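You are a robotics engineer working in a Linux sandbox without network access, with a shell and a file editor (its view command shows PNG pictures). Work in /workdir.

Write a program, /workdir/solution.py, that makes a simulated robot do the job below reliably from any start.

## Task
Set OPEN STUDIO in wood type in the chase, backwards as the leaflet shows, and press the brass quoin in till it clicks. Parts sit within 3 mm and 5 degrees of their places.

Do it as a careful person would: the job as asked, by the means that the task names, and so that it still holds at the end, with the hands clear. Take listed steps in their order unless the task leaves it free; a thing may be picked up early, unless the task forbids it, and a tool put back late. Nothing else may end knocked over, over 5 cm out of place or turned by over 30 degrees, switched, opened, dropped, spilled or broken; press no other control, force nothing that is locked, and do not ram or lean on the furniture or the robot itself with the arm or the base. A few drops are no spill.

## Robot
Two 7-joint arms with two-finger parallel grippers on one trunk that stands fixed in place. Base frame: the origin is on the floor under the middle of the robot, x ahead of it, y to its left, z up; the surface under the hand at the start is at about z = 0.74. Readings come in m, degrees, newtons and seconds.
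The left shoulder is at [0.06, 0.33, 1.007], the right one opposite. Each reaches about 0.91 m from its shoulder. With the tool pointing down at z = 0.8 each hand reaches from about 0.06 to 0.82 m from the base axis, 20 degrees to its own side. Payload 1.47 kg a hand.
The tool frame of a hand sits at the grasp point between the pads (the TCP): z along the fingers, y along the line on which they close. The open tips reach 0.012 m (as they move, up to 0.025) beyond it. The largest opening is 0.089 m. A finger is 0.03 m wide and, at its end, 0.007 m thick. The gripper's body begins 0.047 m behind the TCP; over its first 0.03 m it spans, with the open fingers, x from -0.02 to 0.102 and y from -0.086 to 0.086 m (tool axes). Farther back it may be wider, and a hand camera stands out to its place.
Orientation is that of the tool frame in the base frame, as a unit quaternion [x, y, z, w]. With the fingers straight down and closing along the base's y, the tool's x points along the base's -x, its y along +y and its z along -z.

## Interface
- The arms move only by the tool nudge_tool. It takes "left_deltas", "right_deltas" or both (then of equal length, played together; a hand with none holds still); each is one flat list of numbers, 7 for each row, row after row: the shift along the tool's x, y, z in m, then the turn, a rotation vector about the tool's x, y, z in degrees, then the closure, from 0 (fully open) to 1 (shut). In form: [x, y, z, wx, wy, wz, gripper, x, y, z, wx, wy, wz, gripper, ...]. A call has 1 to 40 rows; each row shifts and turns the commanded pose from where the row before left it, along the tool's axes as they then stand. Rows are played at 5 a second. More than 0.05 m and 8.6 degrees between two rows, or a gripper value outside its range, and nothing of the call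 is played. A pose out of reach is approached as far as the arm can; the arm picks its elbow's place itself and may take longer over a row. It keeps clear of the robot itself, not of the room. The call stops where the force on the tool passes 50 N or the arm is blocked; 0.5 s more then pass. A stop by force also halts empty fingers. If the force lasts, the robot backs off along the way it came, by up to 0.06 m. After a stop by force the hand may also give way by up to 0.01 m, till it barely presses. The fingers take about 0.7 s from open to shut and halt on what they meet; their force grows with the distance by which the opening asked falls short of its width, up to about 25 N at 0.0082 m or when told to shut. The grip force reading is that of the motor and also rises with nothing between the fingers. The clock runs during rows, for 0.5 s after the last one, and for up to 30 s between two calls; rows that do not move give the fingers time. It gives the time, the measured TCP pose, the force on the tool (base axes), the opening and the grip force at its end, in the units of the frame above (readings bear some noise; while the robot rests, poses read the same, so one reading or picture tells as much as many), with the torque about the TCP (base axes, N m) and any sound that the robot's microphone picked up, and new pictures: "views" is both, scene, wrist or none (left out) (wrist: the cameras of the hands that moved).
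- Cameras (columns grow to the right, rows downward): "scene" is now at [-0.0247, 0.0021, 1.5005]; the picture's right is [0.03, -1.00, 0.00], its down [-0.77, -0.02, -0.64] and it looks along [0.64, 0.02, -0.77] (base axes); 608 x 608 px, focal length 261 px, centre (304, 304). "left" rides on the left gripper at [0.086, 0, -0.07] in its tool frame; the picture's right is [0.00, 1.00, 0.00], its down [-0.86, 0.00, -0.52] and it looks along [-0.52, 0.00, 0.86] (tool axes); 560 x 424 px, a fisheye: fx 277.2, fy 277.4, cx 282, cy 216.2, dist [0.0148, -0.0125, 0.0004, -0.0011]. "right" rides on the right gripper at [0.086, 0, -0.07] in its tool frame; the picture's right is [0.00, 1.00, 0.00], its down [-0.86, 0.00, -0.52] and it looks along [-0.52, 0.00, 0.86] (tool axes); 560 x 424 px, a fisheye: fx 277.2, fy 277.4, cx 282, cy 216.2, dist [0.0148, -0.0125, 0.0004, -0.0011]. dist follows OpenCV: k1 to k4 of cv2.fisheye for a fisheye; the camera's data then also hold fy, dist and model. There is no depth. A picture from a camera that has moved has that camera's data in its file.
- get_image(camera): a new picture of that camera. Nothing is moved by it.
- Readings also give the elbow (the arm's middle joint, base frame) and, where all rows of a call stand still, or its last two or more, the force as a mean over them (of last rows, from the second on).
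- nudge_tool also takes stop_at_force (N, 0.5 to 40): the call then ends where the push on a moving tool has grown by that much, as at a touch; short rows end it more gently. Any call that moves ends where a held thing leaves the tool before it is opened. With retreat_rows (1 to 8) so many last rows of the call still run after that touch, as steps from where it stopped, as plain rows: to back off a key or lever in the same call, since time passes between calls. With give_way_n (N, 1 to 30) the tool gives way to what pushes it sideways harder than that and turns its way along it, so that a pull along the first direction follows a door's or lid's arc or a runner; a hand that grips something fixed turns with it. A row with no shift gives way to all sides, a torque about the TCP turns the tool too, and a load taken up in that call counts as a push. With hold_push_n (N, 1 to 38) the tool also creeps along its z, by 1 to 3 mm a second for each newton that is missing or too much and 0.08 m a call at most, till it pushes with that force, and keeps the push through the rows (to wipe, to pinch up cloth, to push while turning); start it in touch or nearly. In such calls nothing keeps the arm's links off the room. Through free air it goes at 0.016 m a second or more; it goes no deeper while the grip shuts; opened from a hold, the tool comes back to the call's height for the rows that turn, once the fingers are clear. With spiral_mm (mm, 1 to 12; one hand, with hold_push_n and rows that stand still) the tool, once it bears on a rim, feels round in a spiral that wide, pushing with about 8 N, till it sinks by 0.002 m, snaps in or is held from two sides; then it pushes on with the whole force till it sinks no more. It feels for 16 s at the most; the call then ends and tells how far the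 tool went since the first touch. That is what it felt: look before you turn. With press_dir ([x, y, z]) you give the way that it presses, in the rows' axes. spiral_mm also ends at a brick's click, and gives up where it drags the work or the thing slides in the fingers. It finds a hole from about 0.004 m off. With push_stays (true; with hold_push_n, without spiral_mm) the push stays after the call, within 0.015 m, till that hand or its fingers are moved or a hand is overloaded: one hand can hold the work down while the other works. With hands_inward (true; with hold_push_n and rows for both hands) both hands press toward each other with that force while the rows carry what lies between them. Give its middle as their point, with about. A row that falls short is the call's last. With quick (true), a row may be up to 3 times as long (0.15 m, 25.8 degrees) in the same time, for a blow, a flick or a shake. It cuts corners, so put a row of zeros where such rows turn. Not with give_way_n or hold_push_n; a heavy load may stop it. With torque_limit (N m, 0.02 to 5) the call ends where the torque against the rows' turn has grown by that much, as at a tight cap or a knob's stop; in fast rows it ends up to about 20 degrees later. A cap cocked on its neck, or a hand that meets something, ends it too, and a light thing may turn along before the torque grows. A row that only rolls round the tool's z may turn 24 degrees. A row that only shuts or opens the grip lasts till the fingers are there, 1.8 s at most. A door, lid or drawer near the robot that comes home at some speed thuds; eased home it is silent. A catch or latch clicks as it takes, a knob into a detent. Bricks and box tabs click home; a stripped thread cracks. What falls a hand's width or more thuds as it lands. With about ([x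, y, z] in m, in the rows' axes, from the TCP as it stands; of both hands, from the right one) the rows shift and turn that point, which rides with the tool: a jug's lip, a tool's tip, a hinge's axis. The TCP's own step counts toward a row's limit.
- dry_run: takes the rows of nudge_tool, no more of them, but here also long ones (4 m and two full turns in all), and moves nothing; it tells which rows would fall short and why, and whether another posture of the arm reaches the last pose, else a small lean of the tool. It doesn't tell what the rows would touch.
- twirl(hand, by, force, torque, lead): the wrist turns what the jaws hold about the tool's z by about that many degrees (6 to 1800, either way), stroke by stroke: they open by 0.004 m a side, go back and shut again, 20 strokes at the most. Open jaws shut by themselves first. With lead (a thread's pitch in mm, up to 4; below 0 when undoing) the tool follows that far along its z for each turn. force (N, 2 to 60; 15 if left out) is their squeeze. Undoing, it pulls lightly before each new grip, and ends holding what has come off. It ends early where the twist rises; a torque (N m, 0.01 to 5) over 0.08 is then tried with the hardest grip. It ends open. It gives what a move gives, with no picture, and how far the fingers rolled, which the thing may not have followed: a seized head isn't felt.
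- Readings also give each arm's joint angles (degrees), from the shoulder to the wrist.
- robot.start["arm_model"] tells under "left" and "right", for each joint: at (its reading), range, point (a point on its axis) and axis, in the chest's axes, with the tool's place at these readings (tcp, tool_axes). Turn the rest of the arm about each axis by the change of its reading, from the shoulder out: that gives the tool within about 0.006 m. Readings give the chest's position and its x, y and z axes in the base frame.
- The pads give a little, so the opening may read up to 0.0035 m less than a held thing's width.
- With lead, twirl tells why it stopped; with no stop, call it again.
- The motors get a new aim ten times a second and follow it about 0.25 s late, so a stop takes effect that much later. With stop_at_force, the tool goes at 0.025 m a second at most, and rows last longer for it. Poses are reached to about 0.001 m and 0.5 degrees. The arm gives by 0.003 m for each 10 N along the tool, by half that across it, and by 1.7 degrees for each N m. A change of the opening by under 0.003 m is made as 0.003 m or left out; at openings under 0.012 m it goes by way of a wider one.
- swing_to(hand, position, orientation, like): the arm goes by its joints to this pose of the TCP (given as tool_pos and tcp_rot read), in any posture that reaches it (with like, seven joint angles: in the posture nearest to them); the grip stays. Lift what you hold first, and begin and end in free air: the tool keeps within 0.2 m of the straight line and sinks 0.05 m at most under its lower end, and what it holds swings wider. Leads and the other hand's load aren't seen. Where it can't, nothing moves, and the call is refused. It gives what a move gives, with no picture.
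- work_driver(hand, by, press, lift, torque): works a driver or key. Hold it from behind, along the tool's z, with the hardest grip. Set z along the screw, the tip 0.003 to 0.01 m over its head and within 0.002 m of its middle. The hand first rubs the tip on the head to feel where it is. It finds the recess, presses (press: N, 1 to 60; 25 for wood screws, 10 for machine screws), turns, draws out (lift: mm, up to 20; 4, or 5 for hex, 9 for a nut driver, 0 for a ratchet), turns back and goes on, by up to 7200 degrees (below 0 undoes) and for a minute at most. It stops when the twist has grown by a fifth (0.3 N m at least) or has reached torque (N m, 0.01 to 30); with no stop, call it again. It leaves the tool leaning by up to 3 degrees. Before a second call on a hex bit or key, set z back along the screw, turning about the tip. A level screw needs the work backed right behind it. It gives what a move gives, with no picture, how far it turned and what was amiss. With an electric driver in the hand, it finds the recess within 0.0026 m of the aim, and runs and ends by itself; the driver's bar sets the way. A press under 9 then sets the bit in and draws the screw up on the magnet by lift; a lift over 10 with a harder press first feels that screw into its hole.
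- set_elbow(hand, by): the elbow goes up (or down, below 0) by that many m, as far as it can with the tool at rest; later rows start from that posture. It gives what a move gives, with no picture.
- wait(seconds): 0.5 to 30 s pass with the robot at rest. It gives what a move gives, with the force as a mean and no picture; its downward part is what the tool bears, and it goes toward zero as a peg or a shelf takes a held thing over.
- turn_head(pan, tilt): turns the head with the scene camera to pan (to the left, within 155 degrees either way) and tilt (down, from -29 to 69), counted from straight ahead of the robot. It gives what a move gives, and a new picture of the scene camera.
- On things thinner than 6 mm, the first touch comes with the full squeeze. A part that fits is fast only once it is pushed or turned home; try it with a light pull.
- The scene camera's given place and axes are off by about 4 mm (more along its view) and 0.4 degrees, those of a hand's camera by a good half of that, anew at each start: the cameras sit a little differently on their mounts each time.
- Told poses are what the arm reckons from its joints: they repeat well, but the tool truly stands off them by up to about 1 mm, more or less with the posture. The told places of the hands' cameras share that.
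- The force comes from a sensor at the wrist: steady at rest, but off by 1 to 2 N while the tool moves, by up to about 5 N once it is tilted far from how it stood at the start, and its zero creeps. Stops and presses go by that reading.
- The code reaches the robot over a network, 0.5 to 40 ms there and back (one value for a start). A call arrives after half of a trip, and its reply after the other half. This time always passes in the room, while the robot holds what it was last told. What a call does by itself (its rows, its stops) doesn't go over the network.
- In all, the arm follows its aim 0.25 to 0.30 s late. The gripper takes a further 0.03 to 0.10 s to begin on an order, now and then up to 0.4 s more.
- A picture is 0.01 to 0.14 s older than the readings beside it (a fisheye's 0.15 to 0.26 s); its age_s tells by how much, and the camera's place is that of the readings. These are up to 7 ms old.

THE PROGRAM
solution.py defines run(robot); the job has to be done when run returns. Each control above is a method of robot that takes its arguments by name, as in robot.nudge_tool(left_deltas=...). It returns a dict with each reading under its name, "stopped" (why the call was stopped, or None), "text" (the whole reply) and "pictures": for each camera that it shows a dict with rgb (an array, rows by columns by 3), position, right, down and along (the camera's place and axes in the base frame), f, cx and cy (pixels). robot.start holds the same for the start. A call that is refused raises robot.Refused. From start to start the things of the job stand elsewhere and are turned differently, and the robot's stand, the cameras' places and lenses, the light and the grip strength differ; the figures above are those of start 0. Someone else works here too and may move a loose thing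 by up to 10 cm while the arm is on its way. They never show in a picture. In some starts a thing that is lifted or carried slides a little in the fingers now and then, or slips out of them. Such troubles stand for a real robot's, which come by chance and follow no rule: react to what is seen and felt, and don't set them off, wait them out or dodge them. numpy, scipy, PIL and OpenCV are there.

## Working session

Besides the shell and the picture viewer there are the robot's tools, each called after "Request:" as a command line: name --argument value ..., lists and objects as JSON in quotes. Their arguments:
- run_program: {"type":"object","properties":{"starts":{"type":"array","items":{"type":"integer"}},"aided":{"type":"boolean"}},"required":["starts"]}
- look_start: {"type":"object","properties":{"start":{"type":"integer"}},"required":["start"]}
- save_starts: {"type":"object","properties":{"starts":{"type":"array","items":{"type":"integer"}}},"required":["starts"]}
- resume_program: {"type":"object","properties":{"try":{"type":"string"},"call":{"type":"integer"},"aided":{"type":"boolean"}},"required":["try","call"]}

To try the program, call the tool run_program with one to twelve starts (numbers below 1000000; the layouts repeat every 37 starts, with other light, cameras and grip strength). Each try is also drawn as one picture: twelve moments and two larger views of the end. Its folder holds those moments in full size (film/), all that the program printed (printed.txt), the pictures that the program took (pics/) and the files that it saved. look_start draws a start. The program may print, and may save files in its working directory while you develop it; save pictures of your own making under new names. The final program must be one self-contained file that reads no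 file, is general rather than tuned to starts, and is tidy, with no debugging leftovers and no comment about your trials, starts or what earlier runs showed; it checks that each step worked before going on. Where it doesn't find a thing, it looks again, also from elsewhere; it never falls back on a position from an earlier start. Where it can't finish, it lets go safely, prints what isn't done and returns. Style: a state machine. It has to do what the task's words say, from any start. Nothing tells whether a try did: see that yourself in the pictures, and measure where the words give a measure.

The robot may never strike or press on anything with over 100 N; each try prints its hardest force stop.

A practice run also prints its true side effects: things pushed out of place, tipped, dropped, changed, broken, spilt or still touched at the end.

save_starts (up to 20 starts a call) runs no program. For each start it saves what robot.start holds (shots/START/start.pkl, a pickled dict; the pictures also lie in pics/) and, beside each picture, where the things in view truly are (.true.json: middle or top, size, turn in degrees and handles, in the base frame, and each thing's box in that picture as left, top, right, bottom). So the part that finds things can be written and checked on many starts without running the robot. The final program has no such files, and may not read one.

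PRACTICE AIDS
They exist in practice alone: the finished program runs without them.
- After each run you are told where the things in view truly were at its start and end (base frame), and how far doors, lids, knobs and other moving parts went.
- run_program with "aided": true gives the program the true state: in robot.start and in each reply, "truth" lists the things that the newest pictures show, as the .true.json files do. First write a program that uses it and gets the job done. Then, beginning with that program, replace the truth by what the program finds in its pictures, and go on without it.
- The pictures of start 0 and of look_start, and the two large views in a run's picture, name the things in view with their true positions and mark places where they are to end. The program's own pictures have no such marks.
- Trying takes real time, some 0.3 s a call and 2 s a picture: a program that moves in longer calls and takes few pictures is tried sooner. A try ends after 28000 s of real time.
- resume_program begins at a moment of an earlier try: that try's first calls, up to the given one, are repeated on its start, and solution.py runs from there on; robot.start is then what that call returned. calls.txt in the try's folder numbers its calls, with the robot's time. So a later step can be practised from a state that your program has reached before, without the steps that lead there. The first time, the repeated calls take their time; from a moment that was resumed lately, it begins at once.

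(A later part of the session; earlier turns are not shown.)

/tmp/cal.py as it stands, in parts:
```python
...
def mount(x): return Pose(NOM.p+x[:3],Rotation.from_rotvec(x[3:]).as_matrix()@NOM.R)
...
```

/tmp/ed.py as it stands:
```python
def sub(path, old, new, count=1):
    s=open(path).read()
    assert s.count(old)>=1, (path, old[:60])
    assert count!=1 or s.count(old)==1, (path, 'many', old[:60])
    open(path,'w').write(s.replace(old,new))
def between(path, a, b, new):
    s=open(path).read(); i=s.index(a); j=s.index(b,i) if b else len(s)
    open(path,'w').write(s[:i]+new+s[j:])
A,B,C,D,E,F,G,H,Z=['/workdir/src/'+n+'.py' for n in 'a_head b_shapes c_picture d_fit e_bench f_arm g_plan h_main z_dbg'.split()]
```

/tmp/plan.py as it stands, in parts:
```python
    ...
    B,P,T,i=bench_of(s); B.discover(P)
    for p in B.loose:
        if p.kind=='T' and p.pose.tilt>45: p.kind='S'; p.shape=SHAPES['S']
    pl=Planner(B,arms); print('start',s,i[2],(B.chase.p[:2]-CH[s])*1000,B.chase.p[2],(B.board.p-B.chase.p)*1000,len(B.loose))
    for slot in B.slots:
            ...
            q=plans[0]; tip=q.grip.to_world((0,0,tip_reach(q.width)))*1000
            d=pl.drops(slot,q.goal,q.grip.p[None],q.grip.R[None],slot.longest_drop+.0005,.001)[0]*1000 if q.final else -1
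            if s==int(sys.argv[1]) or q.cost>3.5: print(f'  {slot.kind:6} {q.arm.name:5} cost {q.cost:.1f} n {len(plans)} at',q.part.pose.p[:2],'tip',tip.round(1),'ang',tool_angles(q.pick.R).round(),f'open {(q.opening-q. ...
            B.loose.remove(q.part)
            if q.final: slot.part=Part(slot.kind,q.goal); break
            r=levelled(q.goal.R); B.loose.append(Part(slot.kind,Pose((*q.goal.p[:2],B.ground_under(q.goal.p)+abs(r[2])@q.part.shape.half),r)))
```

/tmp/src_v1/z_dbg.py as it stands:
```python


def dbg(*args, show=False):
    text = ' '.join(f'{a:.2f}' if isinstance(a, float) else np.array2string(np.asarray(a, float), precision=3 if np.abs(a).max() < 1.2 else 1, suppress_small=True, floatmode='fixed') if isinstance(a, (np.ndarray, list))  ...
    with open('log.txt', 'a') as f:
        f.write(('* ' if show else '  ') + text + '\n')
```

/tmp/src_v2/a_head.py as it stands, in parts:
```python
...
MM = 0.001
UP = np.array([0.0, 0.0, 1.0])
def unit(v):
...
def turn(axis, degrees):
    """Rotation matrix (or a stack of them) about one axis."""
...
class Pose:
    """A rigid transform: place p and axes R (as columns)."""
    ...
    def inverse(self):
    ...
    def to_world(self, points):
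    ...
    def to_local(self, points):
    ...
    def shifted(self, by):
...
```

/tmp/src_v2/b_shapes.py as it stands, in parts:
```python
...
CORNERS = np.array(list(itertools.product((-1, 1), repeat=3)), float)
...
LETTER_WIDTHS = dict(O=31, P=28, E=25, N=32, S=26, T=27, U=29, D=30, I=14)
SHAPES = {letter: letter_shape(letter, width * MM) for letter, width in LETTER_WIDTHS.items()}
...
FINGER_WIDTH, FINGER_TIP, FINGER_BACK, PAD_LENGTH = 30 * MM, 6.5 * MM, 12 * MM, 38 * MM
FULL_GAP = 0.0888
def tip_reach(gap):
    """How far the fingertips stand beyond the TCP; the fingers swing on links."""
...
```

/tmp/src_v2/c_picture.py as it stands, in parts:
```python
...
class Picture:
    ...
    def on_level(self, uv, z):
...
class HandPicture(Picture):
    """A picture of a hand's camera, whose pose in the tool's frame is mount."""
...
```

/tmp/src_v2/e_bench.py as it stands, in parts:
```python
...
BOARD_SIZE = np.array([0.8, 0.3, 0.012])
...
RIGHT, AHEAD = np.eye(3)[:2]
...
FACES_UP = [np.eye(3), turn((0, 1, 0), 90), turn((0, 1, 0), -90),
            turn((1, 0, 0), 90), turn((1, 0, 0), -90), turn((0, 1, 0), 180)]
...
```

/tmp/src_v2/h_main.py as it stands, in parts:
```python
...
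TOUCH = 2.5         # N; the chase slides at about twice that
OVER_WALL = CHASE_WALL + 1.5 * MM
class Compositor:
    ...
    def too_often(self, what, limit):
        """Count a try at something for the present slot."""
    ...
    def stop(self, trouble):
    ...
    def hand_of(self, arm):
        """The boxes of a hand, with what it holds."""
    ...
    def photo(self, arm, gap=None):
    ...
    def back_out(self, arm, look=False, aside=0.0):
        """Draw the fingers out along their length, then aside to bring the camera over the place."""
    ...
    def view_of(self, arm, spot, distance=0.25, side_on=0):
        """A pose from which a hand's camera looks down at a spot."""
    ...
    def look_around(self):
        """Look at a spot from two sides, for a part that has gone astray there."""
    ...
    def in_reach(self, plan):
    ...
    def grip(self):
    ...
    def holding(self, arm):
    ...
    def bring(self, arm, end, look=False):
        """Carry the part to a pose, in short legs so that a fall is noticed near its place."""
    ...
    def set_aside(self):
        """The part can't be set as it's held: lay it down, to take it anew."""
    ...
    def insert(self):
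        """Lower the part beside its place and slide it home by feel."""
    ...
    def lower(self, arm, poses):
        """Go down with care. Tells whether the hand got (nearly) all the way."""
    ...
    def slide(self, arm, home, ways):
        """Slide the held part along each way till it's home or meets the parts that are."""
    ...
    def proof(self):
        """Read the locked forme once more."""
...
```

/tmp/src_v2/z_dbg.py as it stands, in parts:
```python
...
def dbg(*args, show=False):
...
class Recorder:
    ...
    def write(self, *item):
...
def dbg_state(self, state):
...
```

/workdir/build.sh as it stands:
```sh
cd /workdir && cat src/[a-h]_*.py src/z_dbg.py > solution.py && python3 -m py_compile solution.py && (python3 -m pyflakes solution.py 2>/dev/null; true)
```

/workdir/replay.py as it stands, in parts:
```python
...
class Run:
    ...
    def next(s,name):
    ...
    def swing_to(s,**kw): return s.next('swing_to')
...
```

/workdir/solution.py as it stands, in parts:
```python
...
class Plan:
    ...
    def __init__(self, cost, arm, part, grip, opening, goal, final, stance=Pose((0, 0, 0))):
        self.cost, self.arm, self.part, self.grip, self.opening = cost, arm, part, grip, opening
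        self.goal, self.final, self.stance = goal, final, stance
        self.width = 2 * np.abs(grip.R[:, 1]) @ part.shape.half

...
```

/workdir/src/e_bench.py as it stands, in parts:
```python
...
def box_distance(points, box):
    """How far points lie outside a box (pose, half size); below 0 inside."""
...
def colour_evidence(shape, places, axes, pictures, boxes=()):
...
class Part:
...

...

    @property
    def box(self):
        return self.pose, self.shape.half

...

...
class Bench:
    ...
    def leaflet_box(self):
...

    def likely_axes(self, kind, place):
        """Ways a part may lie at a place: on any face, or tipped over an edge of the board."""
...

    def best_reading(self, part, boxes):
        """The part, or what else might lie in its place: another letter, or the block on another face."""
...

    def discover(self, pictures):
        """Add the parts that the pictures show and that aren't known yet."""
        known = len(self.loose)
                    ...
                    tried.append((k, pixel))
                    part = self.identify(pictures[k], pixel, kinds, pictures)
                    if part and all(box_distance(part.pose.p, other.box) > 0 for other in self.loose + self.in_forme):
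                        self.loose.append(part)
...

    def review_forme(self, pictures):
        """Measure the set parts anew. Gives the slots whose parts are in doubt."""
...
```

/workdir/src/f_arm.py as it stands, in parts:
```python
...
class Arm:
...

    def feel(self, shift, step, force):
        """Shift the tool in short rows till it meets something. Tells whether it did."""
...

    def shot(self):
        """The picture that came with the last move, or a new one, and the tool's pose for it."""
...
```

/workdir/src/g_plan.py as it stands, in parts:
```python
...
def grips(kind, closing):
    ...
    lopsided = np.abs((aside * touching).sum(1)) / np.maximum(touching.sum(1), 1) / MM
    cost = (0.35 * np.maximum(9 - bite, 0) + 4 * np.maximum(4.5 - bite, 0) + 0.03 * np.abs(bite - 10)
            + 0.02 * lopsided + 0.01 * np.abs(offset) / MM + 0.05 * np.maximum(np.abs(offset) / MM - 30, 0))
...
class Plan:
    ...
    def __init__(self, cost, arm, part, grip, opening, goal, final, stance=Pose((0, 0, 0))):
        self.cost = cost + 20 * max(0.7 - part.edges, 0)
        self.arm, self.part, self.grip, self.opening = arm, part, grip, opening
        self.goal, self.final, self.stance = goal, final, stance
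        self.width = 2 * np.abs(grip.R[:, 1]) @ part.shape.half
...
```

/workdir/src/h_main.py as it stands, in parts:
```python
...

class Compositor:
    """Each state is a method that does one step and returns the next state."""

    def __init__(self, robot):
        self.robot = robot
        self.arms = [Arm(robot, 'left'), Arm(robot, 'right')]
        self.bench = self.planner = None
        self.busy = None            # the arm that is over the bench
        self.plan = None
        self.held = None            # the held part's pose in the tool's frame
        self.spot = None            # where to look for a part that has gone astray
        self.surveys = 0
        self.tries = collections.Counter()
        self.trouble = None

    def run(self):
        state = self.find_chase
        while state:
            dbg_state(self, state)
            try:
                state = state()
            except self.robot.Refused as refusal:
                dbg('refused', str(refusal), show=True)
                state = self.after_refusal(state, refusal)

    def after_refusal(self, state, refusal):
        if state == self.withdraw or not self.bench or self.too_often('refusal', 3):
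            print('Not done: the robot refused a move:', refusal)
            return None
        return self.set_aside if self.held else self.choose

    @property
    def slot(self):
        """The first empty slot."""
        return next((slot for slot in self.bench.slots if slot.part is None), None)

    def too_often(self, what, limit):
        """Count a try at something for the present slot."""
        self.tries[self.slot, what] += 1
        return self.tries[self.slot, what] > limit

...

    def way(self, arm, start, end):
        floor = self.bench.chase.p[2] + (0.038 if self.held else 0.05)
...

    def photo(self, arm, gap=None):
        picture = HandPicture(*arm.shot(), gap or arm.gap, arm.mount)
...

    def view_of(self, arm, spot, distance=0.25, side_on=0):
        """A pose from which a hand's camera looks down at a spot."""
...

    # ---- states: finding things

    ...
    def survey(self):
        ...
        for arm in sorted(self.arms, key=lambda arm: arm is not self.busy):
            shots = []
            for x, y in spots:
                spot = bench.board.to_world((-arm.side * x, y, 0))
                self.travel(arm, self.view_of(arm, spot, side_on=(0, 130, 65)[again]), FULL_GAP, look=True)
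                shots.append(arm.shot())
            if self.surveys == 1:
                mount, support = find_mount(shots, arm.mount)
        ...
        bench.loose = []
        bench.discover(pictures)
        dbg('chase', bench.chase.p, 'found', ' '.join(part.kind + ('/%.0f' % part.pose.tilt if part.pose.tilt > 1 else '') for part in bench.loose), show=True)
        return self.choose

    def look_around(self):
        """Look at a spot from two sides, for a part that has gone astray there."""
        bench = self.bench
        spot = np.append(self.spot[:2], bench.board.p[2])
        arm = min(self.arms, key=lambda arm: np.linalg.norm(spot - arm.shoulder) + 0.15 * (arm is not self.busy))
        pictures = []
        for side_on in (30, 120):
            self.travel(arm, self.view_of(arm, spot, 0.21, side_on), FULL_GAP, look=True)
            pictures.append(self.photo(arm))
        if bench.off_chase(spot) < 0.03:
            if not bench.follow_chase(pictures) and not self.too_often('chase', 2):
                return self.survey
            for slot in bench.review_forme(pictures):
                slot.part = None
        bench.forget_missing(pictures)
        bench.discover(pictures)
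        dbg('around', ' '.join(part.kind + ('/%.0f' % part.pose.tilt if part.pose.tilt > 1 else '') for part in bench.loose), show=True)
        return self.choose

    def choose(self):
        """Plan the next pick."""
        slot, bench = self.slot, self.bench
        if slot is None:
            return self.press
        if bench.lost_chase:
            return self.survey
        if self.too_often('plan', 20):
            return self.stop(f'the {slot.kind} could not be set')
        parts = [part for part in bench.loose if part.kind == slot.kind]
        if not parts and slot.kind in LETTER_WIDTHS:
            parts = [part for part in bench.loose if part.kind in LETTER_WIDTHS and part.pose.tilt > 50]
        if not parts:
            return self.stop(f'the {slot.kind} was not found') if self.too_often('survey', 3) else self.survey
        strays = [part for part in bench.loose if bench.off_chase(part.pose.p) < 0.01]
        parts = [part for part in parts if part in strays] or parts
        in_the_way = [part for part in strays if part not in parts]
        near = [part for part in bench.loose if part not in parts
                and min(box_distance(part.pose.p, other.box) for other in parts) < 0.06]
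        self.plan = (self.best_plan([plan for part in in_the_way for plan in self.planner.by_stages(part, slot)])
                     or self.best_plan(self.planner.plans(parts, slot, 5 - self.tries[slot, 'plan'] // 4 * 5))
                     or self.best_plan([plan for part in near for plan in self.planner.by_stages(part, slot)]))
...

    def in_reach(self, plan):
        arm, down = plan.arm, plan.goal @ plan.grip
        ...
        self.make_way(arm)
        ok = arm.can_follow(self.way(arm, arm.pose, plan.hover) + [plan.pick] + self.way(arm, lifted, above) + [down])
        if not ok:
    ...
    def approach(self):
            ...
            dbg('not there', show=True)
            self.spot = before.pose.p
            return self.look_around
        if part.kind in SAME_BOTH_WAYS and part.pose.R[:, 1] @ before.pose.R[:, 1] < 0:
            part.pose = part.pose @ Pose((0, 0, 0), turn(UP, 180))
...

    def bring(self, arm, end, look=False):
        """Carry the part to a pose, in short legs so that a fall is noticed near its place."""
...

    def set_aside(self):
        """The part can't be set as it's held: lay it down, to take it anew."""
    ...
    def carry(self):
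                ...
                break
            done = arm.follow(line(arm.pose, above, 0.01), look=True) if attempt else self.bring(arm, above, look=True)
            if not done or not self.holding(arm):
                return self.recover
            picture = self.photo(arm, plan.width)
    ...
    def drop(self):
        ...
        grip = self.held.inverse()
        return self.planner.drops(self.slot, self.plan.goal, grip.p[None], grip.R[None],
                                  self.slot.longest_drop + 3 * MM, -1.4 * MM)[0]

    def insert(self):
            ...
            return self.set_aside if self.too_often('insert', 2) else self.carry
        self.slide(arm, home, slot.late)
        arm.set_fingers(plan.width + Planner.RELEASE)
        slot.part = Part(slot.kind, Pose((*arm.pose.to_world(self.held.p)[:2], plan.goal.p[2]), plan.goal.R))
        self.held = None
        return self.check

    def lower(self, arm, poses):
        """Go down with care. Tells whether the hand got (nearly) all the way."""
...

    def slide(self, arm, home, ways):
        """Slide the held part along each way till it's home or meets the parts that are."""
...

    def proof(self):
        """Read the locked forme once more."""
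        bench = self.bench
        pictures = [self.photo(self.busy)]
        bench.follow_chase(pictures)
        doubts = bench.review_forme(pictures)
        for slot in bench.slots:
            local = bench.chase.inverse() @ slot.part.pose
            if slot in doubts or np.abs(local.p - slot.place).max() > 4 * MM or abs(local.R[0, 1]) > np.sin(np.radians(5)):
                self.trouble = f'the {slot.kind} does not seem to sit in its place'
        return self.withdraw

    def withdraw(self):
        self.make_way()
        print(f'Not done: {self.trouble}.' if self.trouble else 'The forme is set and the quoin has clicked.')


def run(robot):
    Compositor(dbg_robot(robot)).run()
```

```bash
cd /workdir && python3 - <<'E'
import sys; sys.path.insert(0,'/tmp')
from ed import *
sub(G,'0.03 * np.abs(bite - 10)','0.04 * np.abs(bite - 12.5)')
between(F,'    def feel(self','    def shot(self','''    def feel(self, shift, force):
        """Shift the tool, slowly at the end, till it meets something. Tells whether it did."""
        end = self.pose.shifted(shift)
        near = end.shifted(-unit(shift) * min(7 * MM, np.linalg.norm(shift)))
        return not self.follow(line(self.pose, near, 2 * MM) + line(near, end, 0.6 * MM), stop_at_force=force)

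    def swing_to_rest(self):
        """Go to the resting place with the elbow up, whatever the posture was."""
        try:
            self.read(self.robot.swing_to(hand=self.name, position=self.rest.p.tolist(),
                                          orientation=Rotation.from_matrix(self.rest.R).as_quat().tolist(),
                                          like=[-self.side * float(self.bearing(self.rest.p)), -30, 0, 130, 0, 70, -120]))
        except self.robot.Refused:
            self.follow([self.rest])

''')
between(E,'    def likely_axes(self','    def best_reading(self','''    def likely_axes(self, kind, place, fallen):
        """Ways a part may lie at a place: on any face, or tipped over an edge of the board; if fallen, over anything."""
        faces = FACES_UP if kind in LETTER_WIDTHS else FACES_UP[:2] + FACES_UP[3:4] * (kind != 'stick')
        yaws = turn(UP, np.arange(0, 360 if kind in LETTER_WIDTHS else 180, 4 if kind == 'stick' else 10))
        flat = np.concatenate([yaws @ face for face in faces])
        local, axes = self.board.to_local(place), [flat]
        for k, side in itertools.product((0, 1), (-1, 1)):
            if fallen or abs(side * local[k] - BOARD_SIZE[k] / 2) < 0.04:
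                hinge = np.cross(UP, side * self.board.R[:, k])
                axes += [turn(hinge, tip) @ (flat if fallen else yaws) for tip in ((7,) if kind == 'stick' else (16, 30))]
        return np.concatenate(axes)

    def identify(self, picture, pixel, kinds, pictures, fallen):
        """The part that best explains a patch of a picture, if any does."""
        place = picture.on_level(pixel, self.board.p[2] + 0.008)
        boxes = self.boxes_near(place, within=0.04)
        views = [picture] + [view for view in self.views_of(SHAPES['O'], Pose(place), pictures) if view is not picture][:2]
        guesses = []
        for kind in kinds:
            shape, axes = SHAPES[kind], self.likely_axes(kind, place, fallen)
            above = np.abs(axes[:, 2]) @ shape.half
            for ground in set(np.round(self.ground_under(place + 0.014 * CORNERS), 4)):
                places = picture.on_level(pixel, (ground + above)[:, None])
                evidence = colour_evidence(shape, places, axes, views[:1])[0]
                guesses += [(evidence[k], kind, Pose(places[k], axes[k])) for k in self.distinct_best(evidence, axes)]
        guesses = sorted(guesses, key=lambda guess: -guess[0])[:28 if fallen else 14]
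        guesses = [self.climb(kind, pose, views) for _, kind, pose in guesses]
        guesses = sorted(guesses, key=lambda guess: -guess[0])[:10 if fallen else 6]
        parts = []
        for evidence, kind, pose in guesses:
            views = self.views_of(SHAPES[kind], pose, pictures)
            if views and evidence > max(100, 0.6 * guesses[0][0]):
                parts.append(self.settle(kind, pose, views, boxes))
        if not parts:
            return None
        part = self.best_reading(max(parts, key=lambda part: part.merit), boxes)
        return part if part.confirmed else None

''')
sub(E,'''    def discover(self, pictures):
        """Add the parts that the pictures show and that aren't known yet."""''','''    def discover(self, pictures, fallen=False):
        """Add the parts that the pictures show and that aren't known yet; if fallen, search harder for odd poses."""''')
sub(E,'''                    part = self.identify(pictures[k], pixel, kinds, pictures)
''','''                    part = self.identify(pictures[k], pixel, kinds, pictures, False)
                    if fallen and (part is None or part.edges < 0.7):
                        parts = [part, self.identify(pictures[k], pixel, kinds, pictures, True)]
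                        part = max(filter(None, parts), key=lambda part: part.merit, default=None)
''')

between(H,'class Compositor:','    @property\n    def slot','''class Compositor:
    """Each state is a method that does one step and returns the next state."""

    def __init__(self, robot):
        self.robot = robot
        self.arms = [Arm(robot, 'left'), Arm(robot, 'right')]
        self.bench = self.planner = None
        self.busy = None            # the arm that is over the bench
        self.plan = None
        self.held = None            # the held part's pose in the tool's frame
        self.latest = None          # the slot that was filled last
        self.spot = None            # where to look for a part that has gone astray
        self.surveys = 0
        self.tries = collections.Counter()
        self.trouble = None

    def run(self):
        state = self.find_chase
        while state:
            dbg_state(self, state)
            try:
                state = state()
            except self.robot.Refused as refusal:
                dbg('refused', str(refusal), show=True)
                state = self.after_refusal(state, refusal)
        print(f'Not done: {self.trouble}.' if self.trouble else 'The forme is set and the quoin has clicked.')

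    def after_refusal(self, state, refusal):
        if state == self.withdraw:
            self.trouble = self.trouble or f'the hand could not be taken away ({refusal})'
            return None
        if not self.surveys or self.too_often('refusal', 3):
            return self.stop(f'the robot refused a move ({refusal})')
        return self.set_aside if self.held else self.choose

    @property
    def locked(self):
        return any(arm.clicks for arm in self.arms)

''')
between(H,'    def way(self','    def photo(self','''    def way(self, arm, start, end, loaded=False):
        """The poses between two, high enough over the bench; slower, and round the forme, with a part in hand."""
        bench, hand = self.bench, self.hand_of(arm)
        if loaded:
            return arm.route(start, end, hand, bench.chase.p[2] + 0.038, bench.leaflet_box(),
                             bench.way_round(start.p, end.p), step=0.022)
        return arm.route(start, end, hand, bench.chase.p[2] + 0.05, bench.leaflet_box())

    def travel(self, arm, end, opening=None, look=False):
        """Take a hand to a pose above the bench, with the other one out of the way."""
        self.make_way(arm)
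        self.busy = arm
        return arm.follow(self.way(arm, arm.pose, end), opening, look)

    def make_way(self, arm=None):
        """Take the hand that is over the bench to its resting place, unless it's the given one."""
        if self.busy not in (None, arm):
            arm, self.busy = self.busy, None
            if not arm.follow(self.way(arm, arm.pose, arm.rest), FULL_GAP) or abs(arm.swivel) > 25:
                arm.swing_to_rest()

''')
between(H,'    def view_of(self','    # ---- states: finding things','''    def view_of(self, arm, spot, distance, side_on, slope):
        """A pose from which a hand's camera looks down at a spot, or None if there is none."""
        bearing = arm.bearing(spot)
        yaw = arm.side * side_on + (0 if -arm.side * bearing > 25 else bearing + 25 * arm.side)
        for tip in range(0, 55, 5):
            tipped = turn(turn(UP, bearing) @ -AHEAD, tip)
            R = tipped @ tool_axes(yaw)
            pose = Pose(spot - distance * tipped @ tool_axes(yaw, slope)[:, 2] - R @ arm.mount.p, R)
            pose = pose.shifted(UP * max(0, self.bench.chase.p[2] + 0.05 - lowest(pose.p, R, self.hand_of(arm))))
            if (np.isfinite(arm.strain(pose.p, R)) and arm.stretch(pose.p, R)[0] < 0.62
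                    and clearance(*stacked([pose]), self.hand_of(arm), [self.bench.leaflet_box()])[0] > 0.03):
                return pose
        return None

    def shots(self, arm, views):
        """Take a picture from each view that there is."""
        shots = []
        for pose in filter(None, views):
            self.travel(arm, pose, FULL_GAP, look=True)
            shots.append(arm.shot())
        return shots

''')
sub(H,'''            shots = []
            for x, y in spots:
                spot = bench.board.to_world((-arm.side * x, y, 0))
                self.travel(arm, self.view_of(arm, spot, side_on=(0, 130, 65)[again]), FULL_GAP, look=True)
                shots.append(arm.shot())
''','''            shots = self.shots(arm, [self.view_of(arm, bench.board.to_world((-arm.side * x, y, 0)), 0.25,
                                                  (0, 130, 65)[again], 18) for x, y in spots])
''')
sub(H,'''        bench.discover(pictures)
        dbg('chase', bench.chase.p''','''        bench.discover(pictures, fallen=self.surveys > 1)
        dbg('chase', bench.chase.p''')
between(H,'    def look_around(self','    def in_reach(self','''    def look_around(self):
        """Look at a spot from all sides, for a part that has gone astray there."""
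        bench = self.bench
        spot = np.append(self.spot[:2], bench.board.p[2])
        arm = min(self.arms, key=lambda arm: np.linalg.norm(spot - arm.shoulder) + 0.15 * (arm is not self.busy))
        shots = self.shots(arm, [self.view_of(arm, spot, 0.2, side_on, 32) for side_on in (15, 105, 195, 285)])
        pictures = [HandPicture(data, pose, FULL_GAP, arm.mount) for data, pose in shots]
        for picture in pictures:
            bench.read_colours(picture)
        if bench.off_chase(spot) < 0.04:
            if not bench.follow_chase(pictures) and not self.too_often('chase', 2):
                return self.survey
            for slot in bench.review_forme(pictures):
                slot.part = None
        bench.loose = [part for part in bench.loose if np.linalg.norm((part.pose.p - spot)[:2]) > 0.03]
        bench.forget_missing(pictures)
        bench.discover(pictures, fallen=True)
        dbg('around', len(pictures), ' '.join(part.kind + ('/%.0f' % part.pose.tilt if part.pose.tilt > 1 else '') for part in bench.loose), show=True)
        return self.choose

    def choose(self):
        """Plan the next pick."""
        slot, bench, planner = self.slot, self.bench, self.planner
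        if bench.lost_chase:
            return self.survey
        if slot is None:
            return self.press
        if self.too_often('plan', 20):
            return self.stop(f'the {slot.kind} could not be set')
        if self.busy and abs(self.busy.swivel) > 65:
            self.make_way()
        parts = [part for part in bench.loose if part.kind == slot.kind]
        if not parts and slot.kind in LETTER_WIDTHS:
            parts = [part for part in bench.loose if part.unreadable]
        if not parts:
            return self.stop(f'the {slot.kind} was not found') if self.too_often('survey', 3) else self.survey
        strays = [part for part in bench.loose if bench.off_chase(part.pose.p) < 0.01]
        parts = [part for part in parts if part in strays] or parts
        in_the_way = [part for part in strays if part not in parts]
        near = [part for part in bench.loose if part not in parts
                and min(box_distance(part.pose.p, other.box) for other in parts) < 0.06]
        self.plan = (self.best_plan([plan for part in in_the_way for plan in planner.by_stages(part, slot)])
                     or self.best_plan(planner.plans(parts, slot, 5 - self.tries[slot, 'plan'] // 4 * 5))
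                     or self.best_plan([plan for part in near for plan in planner.by_stages(part, slot)]))
        if self.plan is None and self.busy:
            self.make_way()
            return self.choose
        if self.plan is None:
            return self.stop(f'no way to take the {slot.kind}') if self.too_often('survey', 3) else self.survey
        dbg('plan', self.plan.part.kind, self.plan.arm.name, self.plan.cost, self.plan.part.pose.p, 'tool', tool_angles(self.plan.pick.R),
            'tip', self.plan.grip.to_world((0, 0, tip_reach(self.plan.width))) * 1000, '' if self.plan.final else 'rest', show=True)
        return self.approach

    def best_plan(self, plans):
        """The cheapest plan that the arm can follow. What has failed costs more, and so does one more stage."""
        plans.sort(key=lambda plan: plan.cost + 0.3 * (plan.arm is not self.busy) + 2 * self.tries[self.slot, plan.manner]
                   + 2 * self.tries[self.slot, 'stage'] * (not plan.final))
        return next((plan for plan in plans[:12] if self.in_reach(plan)), None)

''')
sub(H,'self.way(arm, lifted, above) + [down])','self.way(arm, lifted, above, True) + [down])')
between(H,'    def bring(self','    def set_aside(self','''    def bring(self, arm, poses, look=False):
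        """Carry the part through poses. Tells whether it's still in hand at their end."""
        done = arm.follow(poses, look=look)
        self.spot = arm.pose.to_world(self.held.p)
        return done and self.holding(arm)

    # ---- states: putting a part down

    def lay_down(self):
        """Lay the part on a free spot, to take it anew from there."""
        plan, arm, bench = self.plan, self.plan.arm, self.bench
        down = plan.goal @ self.held.inverse()
        if not self.bring(arm, self.way(arm, arm.pose, down.shifted(0.04 * UP), True)):
            return self.recover
        near = down.shifted(0.014 * UP)
        arm.follow(line(arm.pose, near, 0.005) + line(near, down.shifted(-1.5 * MM * UP), 0.0015), stop_at_force=3)
        dbg('laid', (arm.pose.p - down.p) * 1000)
        arm.set_fingers(max(arm.gap, plan.width) + 0.014)
        self.held = None
        self.tries[self.slot, 'stage'] += 1
        self.back_out(arm, look=True)
        expected = Part(plan.part.kind, bench.laid_flat(plan.part.shape, plan.goal, plan.goal.p + UP))
        bench.loose.append(expected)
        seen = bench.look_closer(expected, self.photo(arm))
        self.spot = expected.pose.p
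        return self.look_around if seen is None or seen.unreadable else self.choose

''')
sub(H,'''            done = arm.follow(line(arm.pose, above, 0.01), look=True) if attempt else self.bring(arm, above, look=True)
            if not done or not self.holding(arm):
''','''            poses = line(arm.pose, above, 0.01) if attempt else self.way(arm, arm.pose, above, True)
            if not self.bring(arm, poses, look=True):
''')
sub(H,'''        return self.planner.drops(self.slot, self.plan.goal, grip.p[None], grip.R[None],
                                  self.slot.longest_drop + 3 * MM, -1.4 * MM)[0]''','''        return self.planner.drops(self.slot, self.plan.goal, grip.p[None], grip.R[None], 5 * MM, -1.4 * MM)[0]''')
between(H,'        self.slide(arm, home, slot.late)\n','    def lower(self','''        self.slide(arm, home, slot.late)
        arm.set_fingers(plan.width + Planner.RELEASE)
        slot.part = Part(slot.kind, Pose((*arm.pose.to_world(self.held.p)[:2], plan.goal.p[2]), plan.goal.R))
        self.held, self.latest = None, slot
        return self.check if slot.kind == 'quoin' else self.push

''')
between(H,'    def slide(self','    def proof(self','''    def slide(self, arm, home, ways, ease=0.7 * MM):
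        """Move along each way till the hand is home or meets the parts that are, and ease off what lies ahead."""
        for way in ways:
            direction = self.bench.chase.R @ way
            for force in (TOUCH, 1.6 * TOUCH):
                met = arm.feel(direction * (max((home.p - arm.pose.p) @ direction, 0) + 1.2 * MM), force)
                dbg('slide', met, self.bench.chase.R.T @ (arm.pose.p - home.p) * 1000, arm.reply[arm.name + '_contact_force'])
                if (home.p - arm.pose.p) @ direction < 1.2 * MM:
                    break
            if way is AHEAD:
                arm.follow([arm.pose.shifted(-ease * direction)] * 2)

    def push(self):
        """Push the part up to its row with the back of the shut fingers; a leaning hand uses their low corner."""
        arm, chase, slot = self.plan.arm, self.bench.chase, self.latest
        part, R, ahead, start_gap = slot.part, arm.pose.R, chase.R @ AHEAD, 9 * MM
        lead = R @ (13 * MM * np.clip(-R[2, 0] / 0.6, -1, 1), 0, tip_reach(0))
        behind = part.pose.p - ahead * (part.shape.half[1] + FINGER_TIP + start_gap) - lead
        start = Pose(behind + UP * (chase.p[2] + OVER_WALL + 0.5 * MM - lowest(behind, R, hand_boxes(0, 0))), R)
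        if arm.gap > 5 * MM:
            self.back_out(arm)
        arm.follow(line(arm.pose, start.shifted(0.028 * UP), 0.012), opening=0)
        arm.set_fingers(0)
        if self.lower(arm, line(arm.pose, start, 0.0035)):
            short = (chase.to_world(slot.place) - part.pose.p) @ ahead
            self.slide(arm, start.shifted(ahead * (start_gap + short)), [AHEAD], ease=2.5 * MM)
            part.pose = part.pose.shifted(ahead * short)
        return self.check

    def check(self):
        """Look whether the part stands in its place, and the others still in theirs."""
        arm, bench, slot = self.plan.arm, self.bench, self.latest
        self.back_out(arm, look=True, aside=0.045)
        pictures = [self.photo(arm)]
        seen = bench.follow_chase(pictures)
        dbg('chase', seen, bench.chase.p[:2] * 1000, bench.chase.yaw)
        if not seen or bench.review_forme(pictures):
            return self.look_around
        if slot.kind != 'quoin' and not bench.is_home(slot) and not self.too_often('push', 2):
            return self.push
        return self.choose

    # ---- states: locking up

    def press(self):
        """Press the quoin down with the shut fingers till it clicks; if it doesn't, work it in between its ribs."""
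        chase, slot, arm = self.bench.chase, self.bench.slots[-1], self.plan.arm
        if self.too_often('press', 4):
            return self.stop('the quoin did not click')
        top = slot.part.pose.p + slot.part.shape.half[2] * UP
        yaw = chase.yaw + (0 if (self.plan.goal @ self.plan.grip).R[:, 0] @ chase.R[:, 0] < 0 else 180)
        for tip in range(0, 35, 5):
            touch = Pose(top, turn(turn(UP, arm.bearing(top)) @ -AHEAD, tip) @ tool_axes(yaw)) @ Pose((0, 0, -tip_reach(0)))
            if arm.stretch(touch.p + 0.03 * UP, touch.R)[0] < 0.625:
                break
        self.travel(arm, touch.shifted(0.035 * UP), 0)
        arm.set_fingers(0)
        for force, wiggle in ((22, 0), (32, 2.5 * MM)):
            if self.locked:
                break
            arm.follow(line(arm.pose, touch.shifted(0.012 * UP), 0.005))
            arm.feel(-0.015 * UP, 4)
            dbg('touch', (arm.pose.p - touch.p) * 1000, show=True)
            if wiggle:
                arm.follow([arm.pose.shifted(chase.R @ RIGHT * wiggle * np.sin(a)) for a in np.linspace(0, 2 * np.pi, 17)])
            arm.follow([arm.pose] * 14, hold_push_n=force, press_dir=(-UP @ arm.pose.R).tolist())
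            dbg('push', force, (arm.pose.p - touch.p) * 1000, arm.reply[arm.name + '_contact_force'], arm.clicks, show=True)
        self.back_out(arm, look=True, aside=0.045)
        if self.locked:
            return self.proof
        self.spot, slot.part = top, None
        return self.look_around

''')
between(H,'    def proof(self','def run(robot)','''    def proof(self):
        """Read the locked forme once more."""
        bench = self.bench
        pictures = [self.photo(self.busy)]
        bench.follow_chase(pictures)
        doubts = bench.review_forme(pictures)
        for slot in bench.slots:
            if slot in doubts or not bench.is_home(slot):
                self.trouble = f'the {slot.kind} does not seem to sit in its place'
        return self.withdraw

    def withdraw(self):
        """Put down what is still held, and take the hand away."""
        if self.held:
            arm, self.held = self.plan.arm, None
            arm.feel(-0.1 * UP, 4)
            arm.set_fingers(arm.gap + 0.014)
            self.back_out(arm)
        self.make_way()


''')
sub(E,'''    def review_forme(self''','''    def is_home(self, slot):
        local = self.chase.inverse() @ slot.part.pose
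        off = np.abs(local.p - slot.place)
        return off[0] < 5 * MM and off[1] < 3 * MM and abs(local.R[0, 1]) < np.sin(np.radians(4))

    def review_forme(self''')
E
sh build.sh
python3 - <<'E'
s=open('/tmp/plan.py').read()
s=s.replace("slot.longest_drop+.0005",".003").replace("slot.part=Part(slot.kind,q.goal)","slot.part=Part(slot.kind,Pose(B.chase.to_world(slot.place),q.goal.R))")
s=s.replace("""    for p in B.loose:
        if p.kind=='T' and p.pose.tilt>45: p.kind='S'; p.shape=SHAPES['S']
""","""    print(' '.join(p.kind+('/%.0f'%p.pose.tilt if p.pose.tilt>1 else '')+':%.2f'%p.edges for p in B.loose),'%.0fs'%time.process_time())
""")
s=s.replace("q.part.shape.half),r)))","q.part.shape.half),r))); B.loose[-1].edges=1")
open('/tmp/plan.py','w').write(s)
E
(python3 /tmp/plan.py 5 8 > /tmp/p1.txt 2>&1 &  python3 /tmp/plan.py 14 9 > /tmp/p2.txt 2>&1; wait); cat /tmp/p1.txt /tmp/p2.txt | cut -c1-210
```

```text
E:0.74 D:0.73 I:0.76 O:0.76 U:0.79 S:0.75 N:0.71 O:0.78 T:0.78 P:0.72 stick:0.82 spacer:0.86 stick:0.86 spacer:0.80 quoin:0.62 27s
start 5 True [0.62 0.29] 0.756169271345645 [64.9   0.15 -4.01] 15
  spacer right cost 1.6 n 4 at [ 0.75 -0.21] tip [ 8.  0. -1.] ang [-101.  -15.   -0.] open 14 drop 0.8 t 1.2 
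  O      right cost 0.9 n 6 at [ 0.64 -0.33] tip [-2.   0.  -4.5] ang [176.  -0.  -0.] open 14 drop 0.8 t 0.9 
  P      left  cost 10.7 n 4 at [0.85 0.12] tip [-6.   0.   1.5] ang [134. -38.   0.] open 14 drop -1.0 t 1.8 ('REST', array([ 0.52, -0.28]), 0, array([130., -37.,   0.]))
  P      right cost 1.2 n 2 at [ 0.52 -0.28] tip [-4.   0.  -7.5] ang [-50.  -0.   0.] open 14 drop 0.8 t 0.3 
  E      right cost 2.8 n 1 at [0.71 0.09] tip [-12.    0.   -1.5] ang [-152.  -23.    0.] open 14 drop 0.8 t 0.3 
  N      left  cost 3.5 n 2 at [0.58 0.21] tip [ 6.  0. -3.] ang [38. 22.  0.] open 14 drop 0.8 t 0.4 
  spacer left  cost 10.5 n 8 at [0.68 0.27] tip [ 0.  0. -4.] ang [-92.  -0.  -0.] open 14 drop -1.0 t 1.8 ('REST', array([0.52, 0.17]), 0, array([-100.,   -0.,    0.]))
  spacer right cost 3.8 n 2 at [0.52 0.17] tip [14.   0.   3.5] ang [170. -22.   0.] open 14 drop 0.8 t 0.2 
  stick  right cost 3.1 n 6 at [ 0.72 -0.4 ] tip [0.  0.  3.5] ang [-107.   -0.    0.] open 14 drop 12.2 t 0.9 
  S      right cost 0.4 n 6 at [0.58 0.11] tip [-4.   0.  -7.5] ang [167.  -0.  -0.] open 14 drop 0.8 t 0.6 
  T      right cost 2.3 n 2 at [ 0.83 -0.3 ] tip [-12.    0.   -1.5] ang [169. -23.   0.] open 14 drop 0.8 t 0.7 
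  U      right cost 0.1 n 3 at [ 0.54 -0.17] tip [-4.  0. -6.] ang [-168.   -0.    0.] open 14 drop 0.8 t 0.6 
  D      left  cost 1.8 n 2 at [0.58 0.28] tip [-4.   0.  -4.5] ang [-174.    8.    0.] open 14 drop 0.8 t 0.3 
  I      right cost 0.7 n 4 at [ 0.56 -0.41] tip [-12.    0.   -7.5] ang [153.   0.   0.] open 14 drop 0.8 t 1.0 
  O      right cost 0.8 n 8 at [ 0.55 -0.05] tip [-4.   0.  -1.5] ang [174.   7.  -0.] open 14 drop 0.8 t 1.5 
  stick  left  cost 5.2 n 18 at [0.78 0.26] tip [32.   0.   3.5] ang [-64.  -0.   0.] open 14 drop 12.2 t 3.2 
  quoin  right cost 12.5 n 4 at [ 0.85 -0.02] tip [ 0. -4.  4.] ang [-172.  -45.   -0.] open 14 drop -1.0 t 5.1 ('REST', array([ 0.67, -0.25]), 0, array([180., -45.,   0.]))
  quoin  right cost 1.4 n 4 at [ 0.67 -0.25] tip [0. 0. 4.] ang [-90.  -0.   0.] open 14 drop 4.6 t 3.6 
P:0.69 S:0.68 D:0.68 O:0.75 N/17:0.67 U:0.72 I:0.63 E:0.62 O:0.70 T:0.74 spacer:0.82 spacer:0.81 stick:0.92 stick/81:0.74 quoin:0.56 76s
start 8 True [1.39 0.02] 0.7558563105548576 [65.07 -0.33 -4.  ] 15
  stick  left  cost 21.7 n 7 at [0.72 0.25] tip [0. 3. 0.] ang [-70.   0.   3.] open 14 drop -1.0 t 4.0 ('REST', array([0.45, 0.25]), 90, array([-90.,   0.,  -0.]))
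  stick  left  cost 26.2 n 8 at [0.45 0.25] tip [0.  1.5 0. ] ang [-90.  -0.  24.] open 14 drop -1.0 t 4.3 ('REST', array([0.45, 0.25]), 90, array([-90.,  -0.,   0.]))
  stick  left  cost 26.2 n 8 at [0.45 0.25] tip [ 0.  -1.5  0. ] ang [ 90.  -0. -24.] open 14 drop -1.0 t 4.5 ('REST', array([0.45, 0.25]), 90, array([90., -0.,  0.]))
  stick  left  cost 26.2 n 8 at [0.45 0.25] tip [0.  1.5 0. ] ang [-90.  -0.  24.] open 14 drop -1.0 t 4.3 ('REST', array([0.45, 0.25]), 90, array([-90.,  -0.,   0.]))
  quoin  right cost 3.7 n 4 at [ 0.71 -0.22] tip [0.  0.  2.5] ang [46. -0. -0.] open 14 drop 5.2 t 1.4 
S/90:0.78 O:0.70 N:0.57 P:0.69 O/20:0.72 I:0.69 E:0.73 U:0.70 T:0.75 D:0.72 stick/9:0.89 spacer:0.82 stick:0.75 spacer:0.81 quoin:0.64 30s
start 14 True [-0.35  0.29] 0.7559413553576217 [64.71  0.14 -4.  ] 15
  spacer right cost 0.2 n 10 at [ 0.62 -0.47] tip [-8.   0.  -5.5] ang [-178.    0.   -0.] open 14 drop 0.8 t 0.6 
  O      right cost 0.1 n 14 at [ 0.4  -0.07] tip [-2.   0.  -4.5] ang [177.  -0.  -0.] open 14 drop 0.8 t 1.9 
  P      left  cost 0.8 n 3 at [0.55 0.13] tip [-4.  0. -6.] ang [154.   8.   0.] open 14 drop 0.8 t 0.6 
  E      right cost 0.1 n 1 at [ 0.68 -0.33] tip [-6.  0. -6.] ang [169.  -0.   0.] open 14 drop 0.8 t 1.0 
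  N      left  cost 2.6 n 4 at [0.54 0.28] tip [-2.   0.  -4.5] ang [130.   0.   0.] open 14 drop 0.8 t 0.7 
  spacer left  cost 1.5 n 6 at [0.65 0.12] tip [-8.   0.   0.5] ang [-151.   -0.   -0.] open 14 drop 2.0 t 0.5 
  stick  left  cost 2.4 n 8 at [0.64 0.24] tip [0.  0.  3.5] ang [-68.   0.   0.] open 14 drop 12.2 t 2.7 
  S      left  cost 9.3 n 12 at [0.44 0.26] tip [ 4.   0.  -4.5] ang [171.  30.   0.] open 14 drop -1.0 t 3.3 ('REST', array([0.39, 0.18]), 20, array([ 90., -40.,  -0.]))
  S      right cost 0.1 n 8 at [0.39 0.18] tip [-4.  0. -6.] ang [-90.   0.   0.] open 14 drop 0.8 t 0.8 
  T      right cost 0.1 n 1 at [ 0.53 -0.32] tip [-4.  0. -6.] ang [-179.   -0.   -0.] open 14 drop 0.8 t 0.5 
  U      right cost 0.6 n 3 at [ 0.68 -0.04] tip [-4.  0. -6.] ang [-160.   -7.   -0.] open 14 drop 0.8 t 0.6 
  D      left  cost 7.9 n 11 at [0.73 0.04] tip [ 0.  6. -0.] ang [160. -30.  -0.] open 14 drop -1.0 t 3.5 ('REST', array([0.63, 0.09]), 0, array([160., -30.,   0.]))
  D      left  cost 0.1 n 4 at [0.63 0.09] tip [-4.  0. -6.] ang [-110.   -0.    0.] open 14 drop 0.8 t 0.7 
  I      right cost 0.4 n 8 at [ 0.46 -0.29] tip [-12.   0.  -6.] ang [174.   0.   0.] open 14 drop 0.8 t 1.2 
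  O      right cost 1.2 n 8 at [ 0.44 -0.37] tip [-4.   0.  -1.5] ang [-124.   -4.   16.] open 14 drop 0.8 t 1.1 
  stick  right cost 2.4 n 4 at [ 0.45 -0.46] tip [0.  0.  3.5] ang [-177.   -9.    1.] open 14 drop 12.2 t 2.4 
  quoin  right cost 6.9 n 13 at [ 0.73 -0.23] tip [-12.   0.   7.] ang [67. 15. -0.] open 14 drop 5.8 t 7.4 
T:0.78 O:0.72 E:0.71 O:0.72 N:0.74 S/26:0.68 I:0.74 U:0.73 D:0.71 P:0.75 stick:0.80 stick:0.85 spacer:0.83 spacer:0.79 quoin:0.55 85s
start 9 True [-0.51  0.17] 0.7556281189482295 [63.72 -0.14 -4.  ] 15
  N      left  cost 5.2 n 20 at [ 0.42 -0.02] tip [ 0.   0.  -4.5] ang [179.   0.  -0.] open 14 drop -1.0 t 3.8 ('REST', array([ 0.36, -0.03]), 0, array([-180.,   -0.,    0.]))
  spacer right cost 3.7 n 1 at [ 0.72 -0.15] tip [14.  0.  5.] ang [-164.  -30.    0.] open 14 drop 2.0 t 0.1 
  quoin  right cost 4.3 n 4 at [ 0.48 -0.38] tip [0. 0. 4.] ang [-97.   0.  -0.] open 14 drop 4.6 t 4.0 
```

```bash
cd /workdir && python3 - <<'E'
import sys; sys.path.insert(0,'/tmp')
from ed import *
sub(G,'''        self.cost = cost + 20 * max(0.7 - part.edges, 0)
        self.arm, self.part, self.grip, self.opening = arm, part, grip, opening
''','''        self.cost, self.arm, self.part, self.grip, self.opening = cost, arm, part, grip, opening
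''')
between(H,'    def best_plan(self','    def in_reach(self','''    def best_plan(self, plans):
        """The cheapest plan that the arm can follow. What has failed costs more, and so does one more stage."""
        def price(plan):
            return (plan.cost + 0.3 * (plan.arm is not self.busy) + 2 * self.tries[self.slot, plan.manner]
                    + 2 * self.tries[self.slot, 'stage'] * (not plan.final)
                    + 6 * sum(np.linalg.norm(spot - plan.part.pose.p) < 0.02 for spot in self.empty_spots))
        return next((plan for plan in sorted(plans, key=price)[:12] if self.in_reach(plan)), None)

''')
sub(H,'''        self.surveys = 0
''','''        self.empty_spots = []       # where a close look didn't bear a part out
        self.surveys = 0
''')
sub(H,'''            self.spot = before.pose.p
''','''            self.spot = before.pose.p
            self.empty_spots.append(self.spot)
''')
E
sh build.sh
```

```text
(no output)
```

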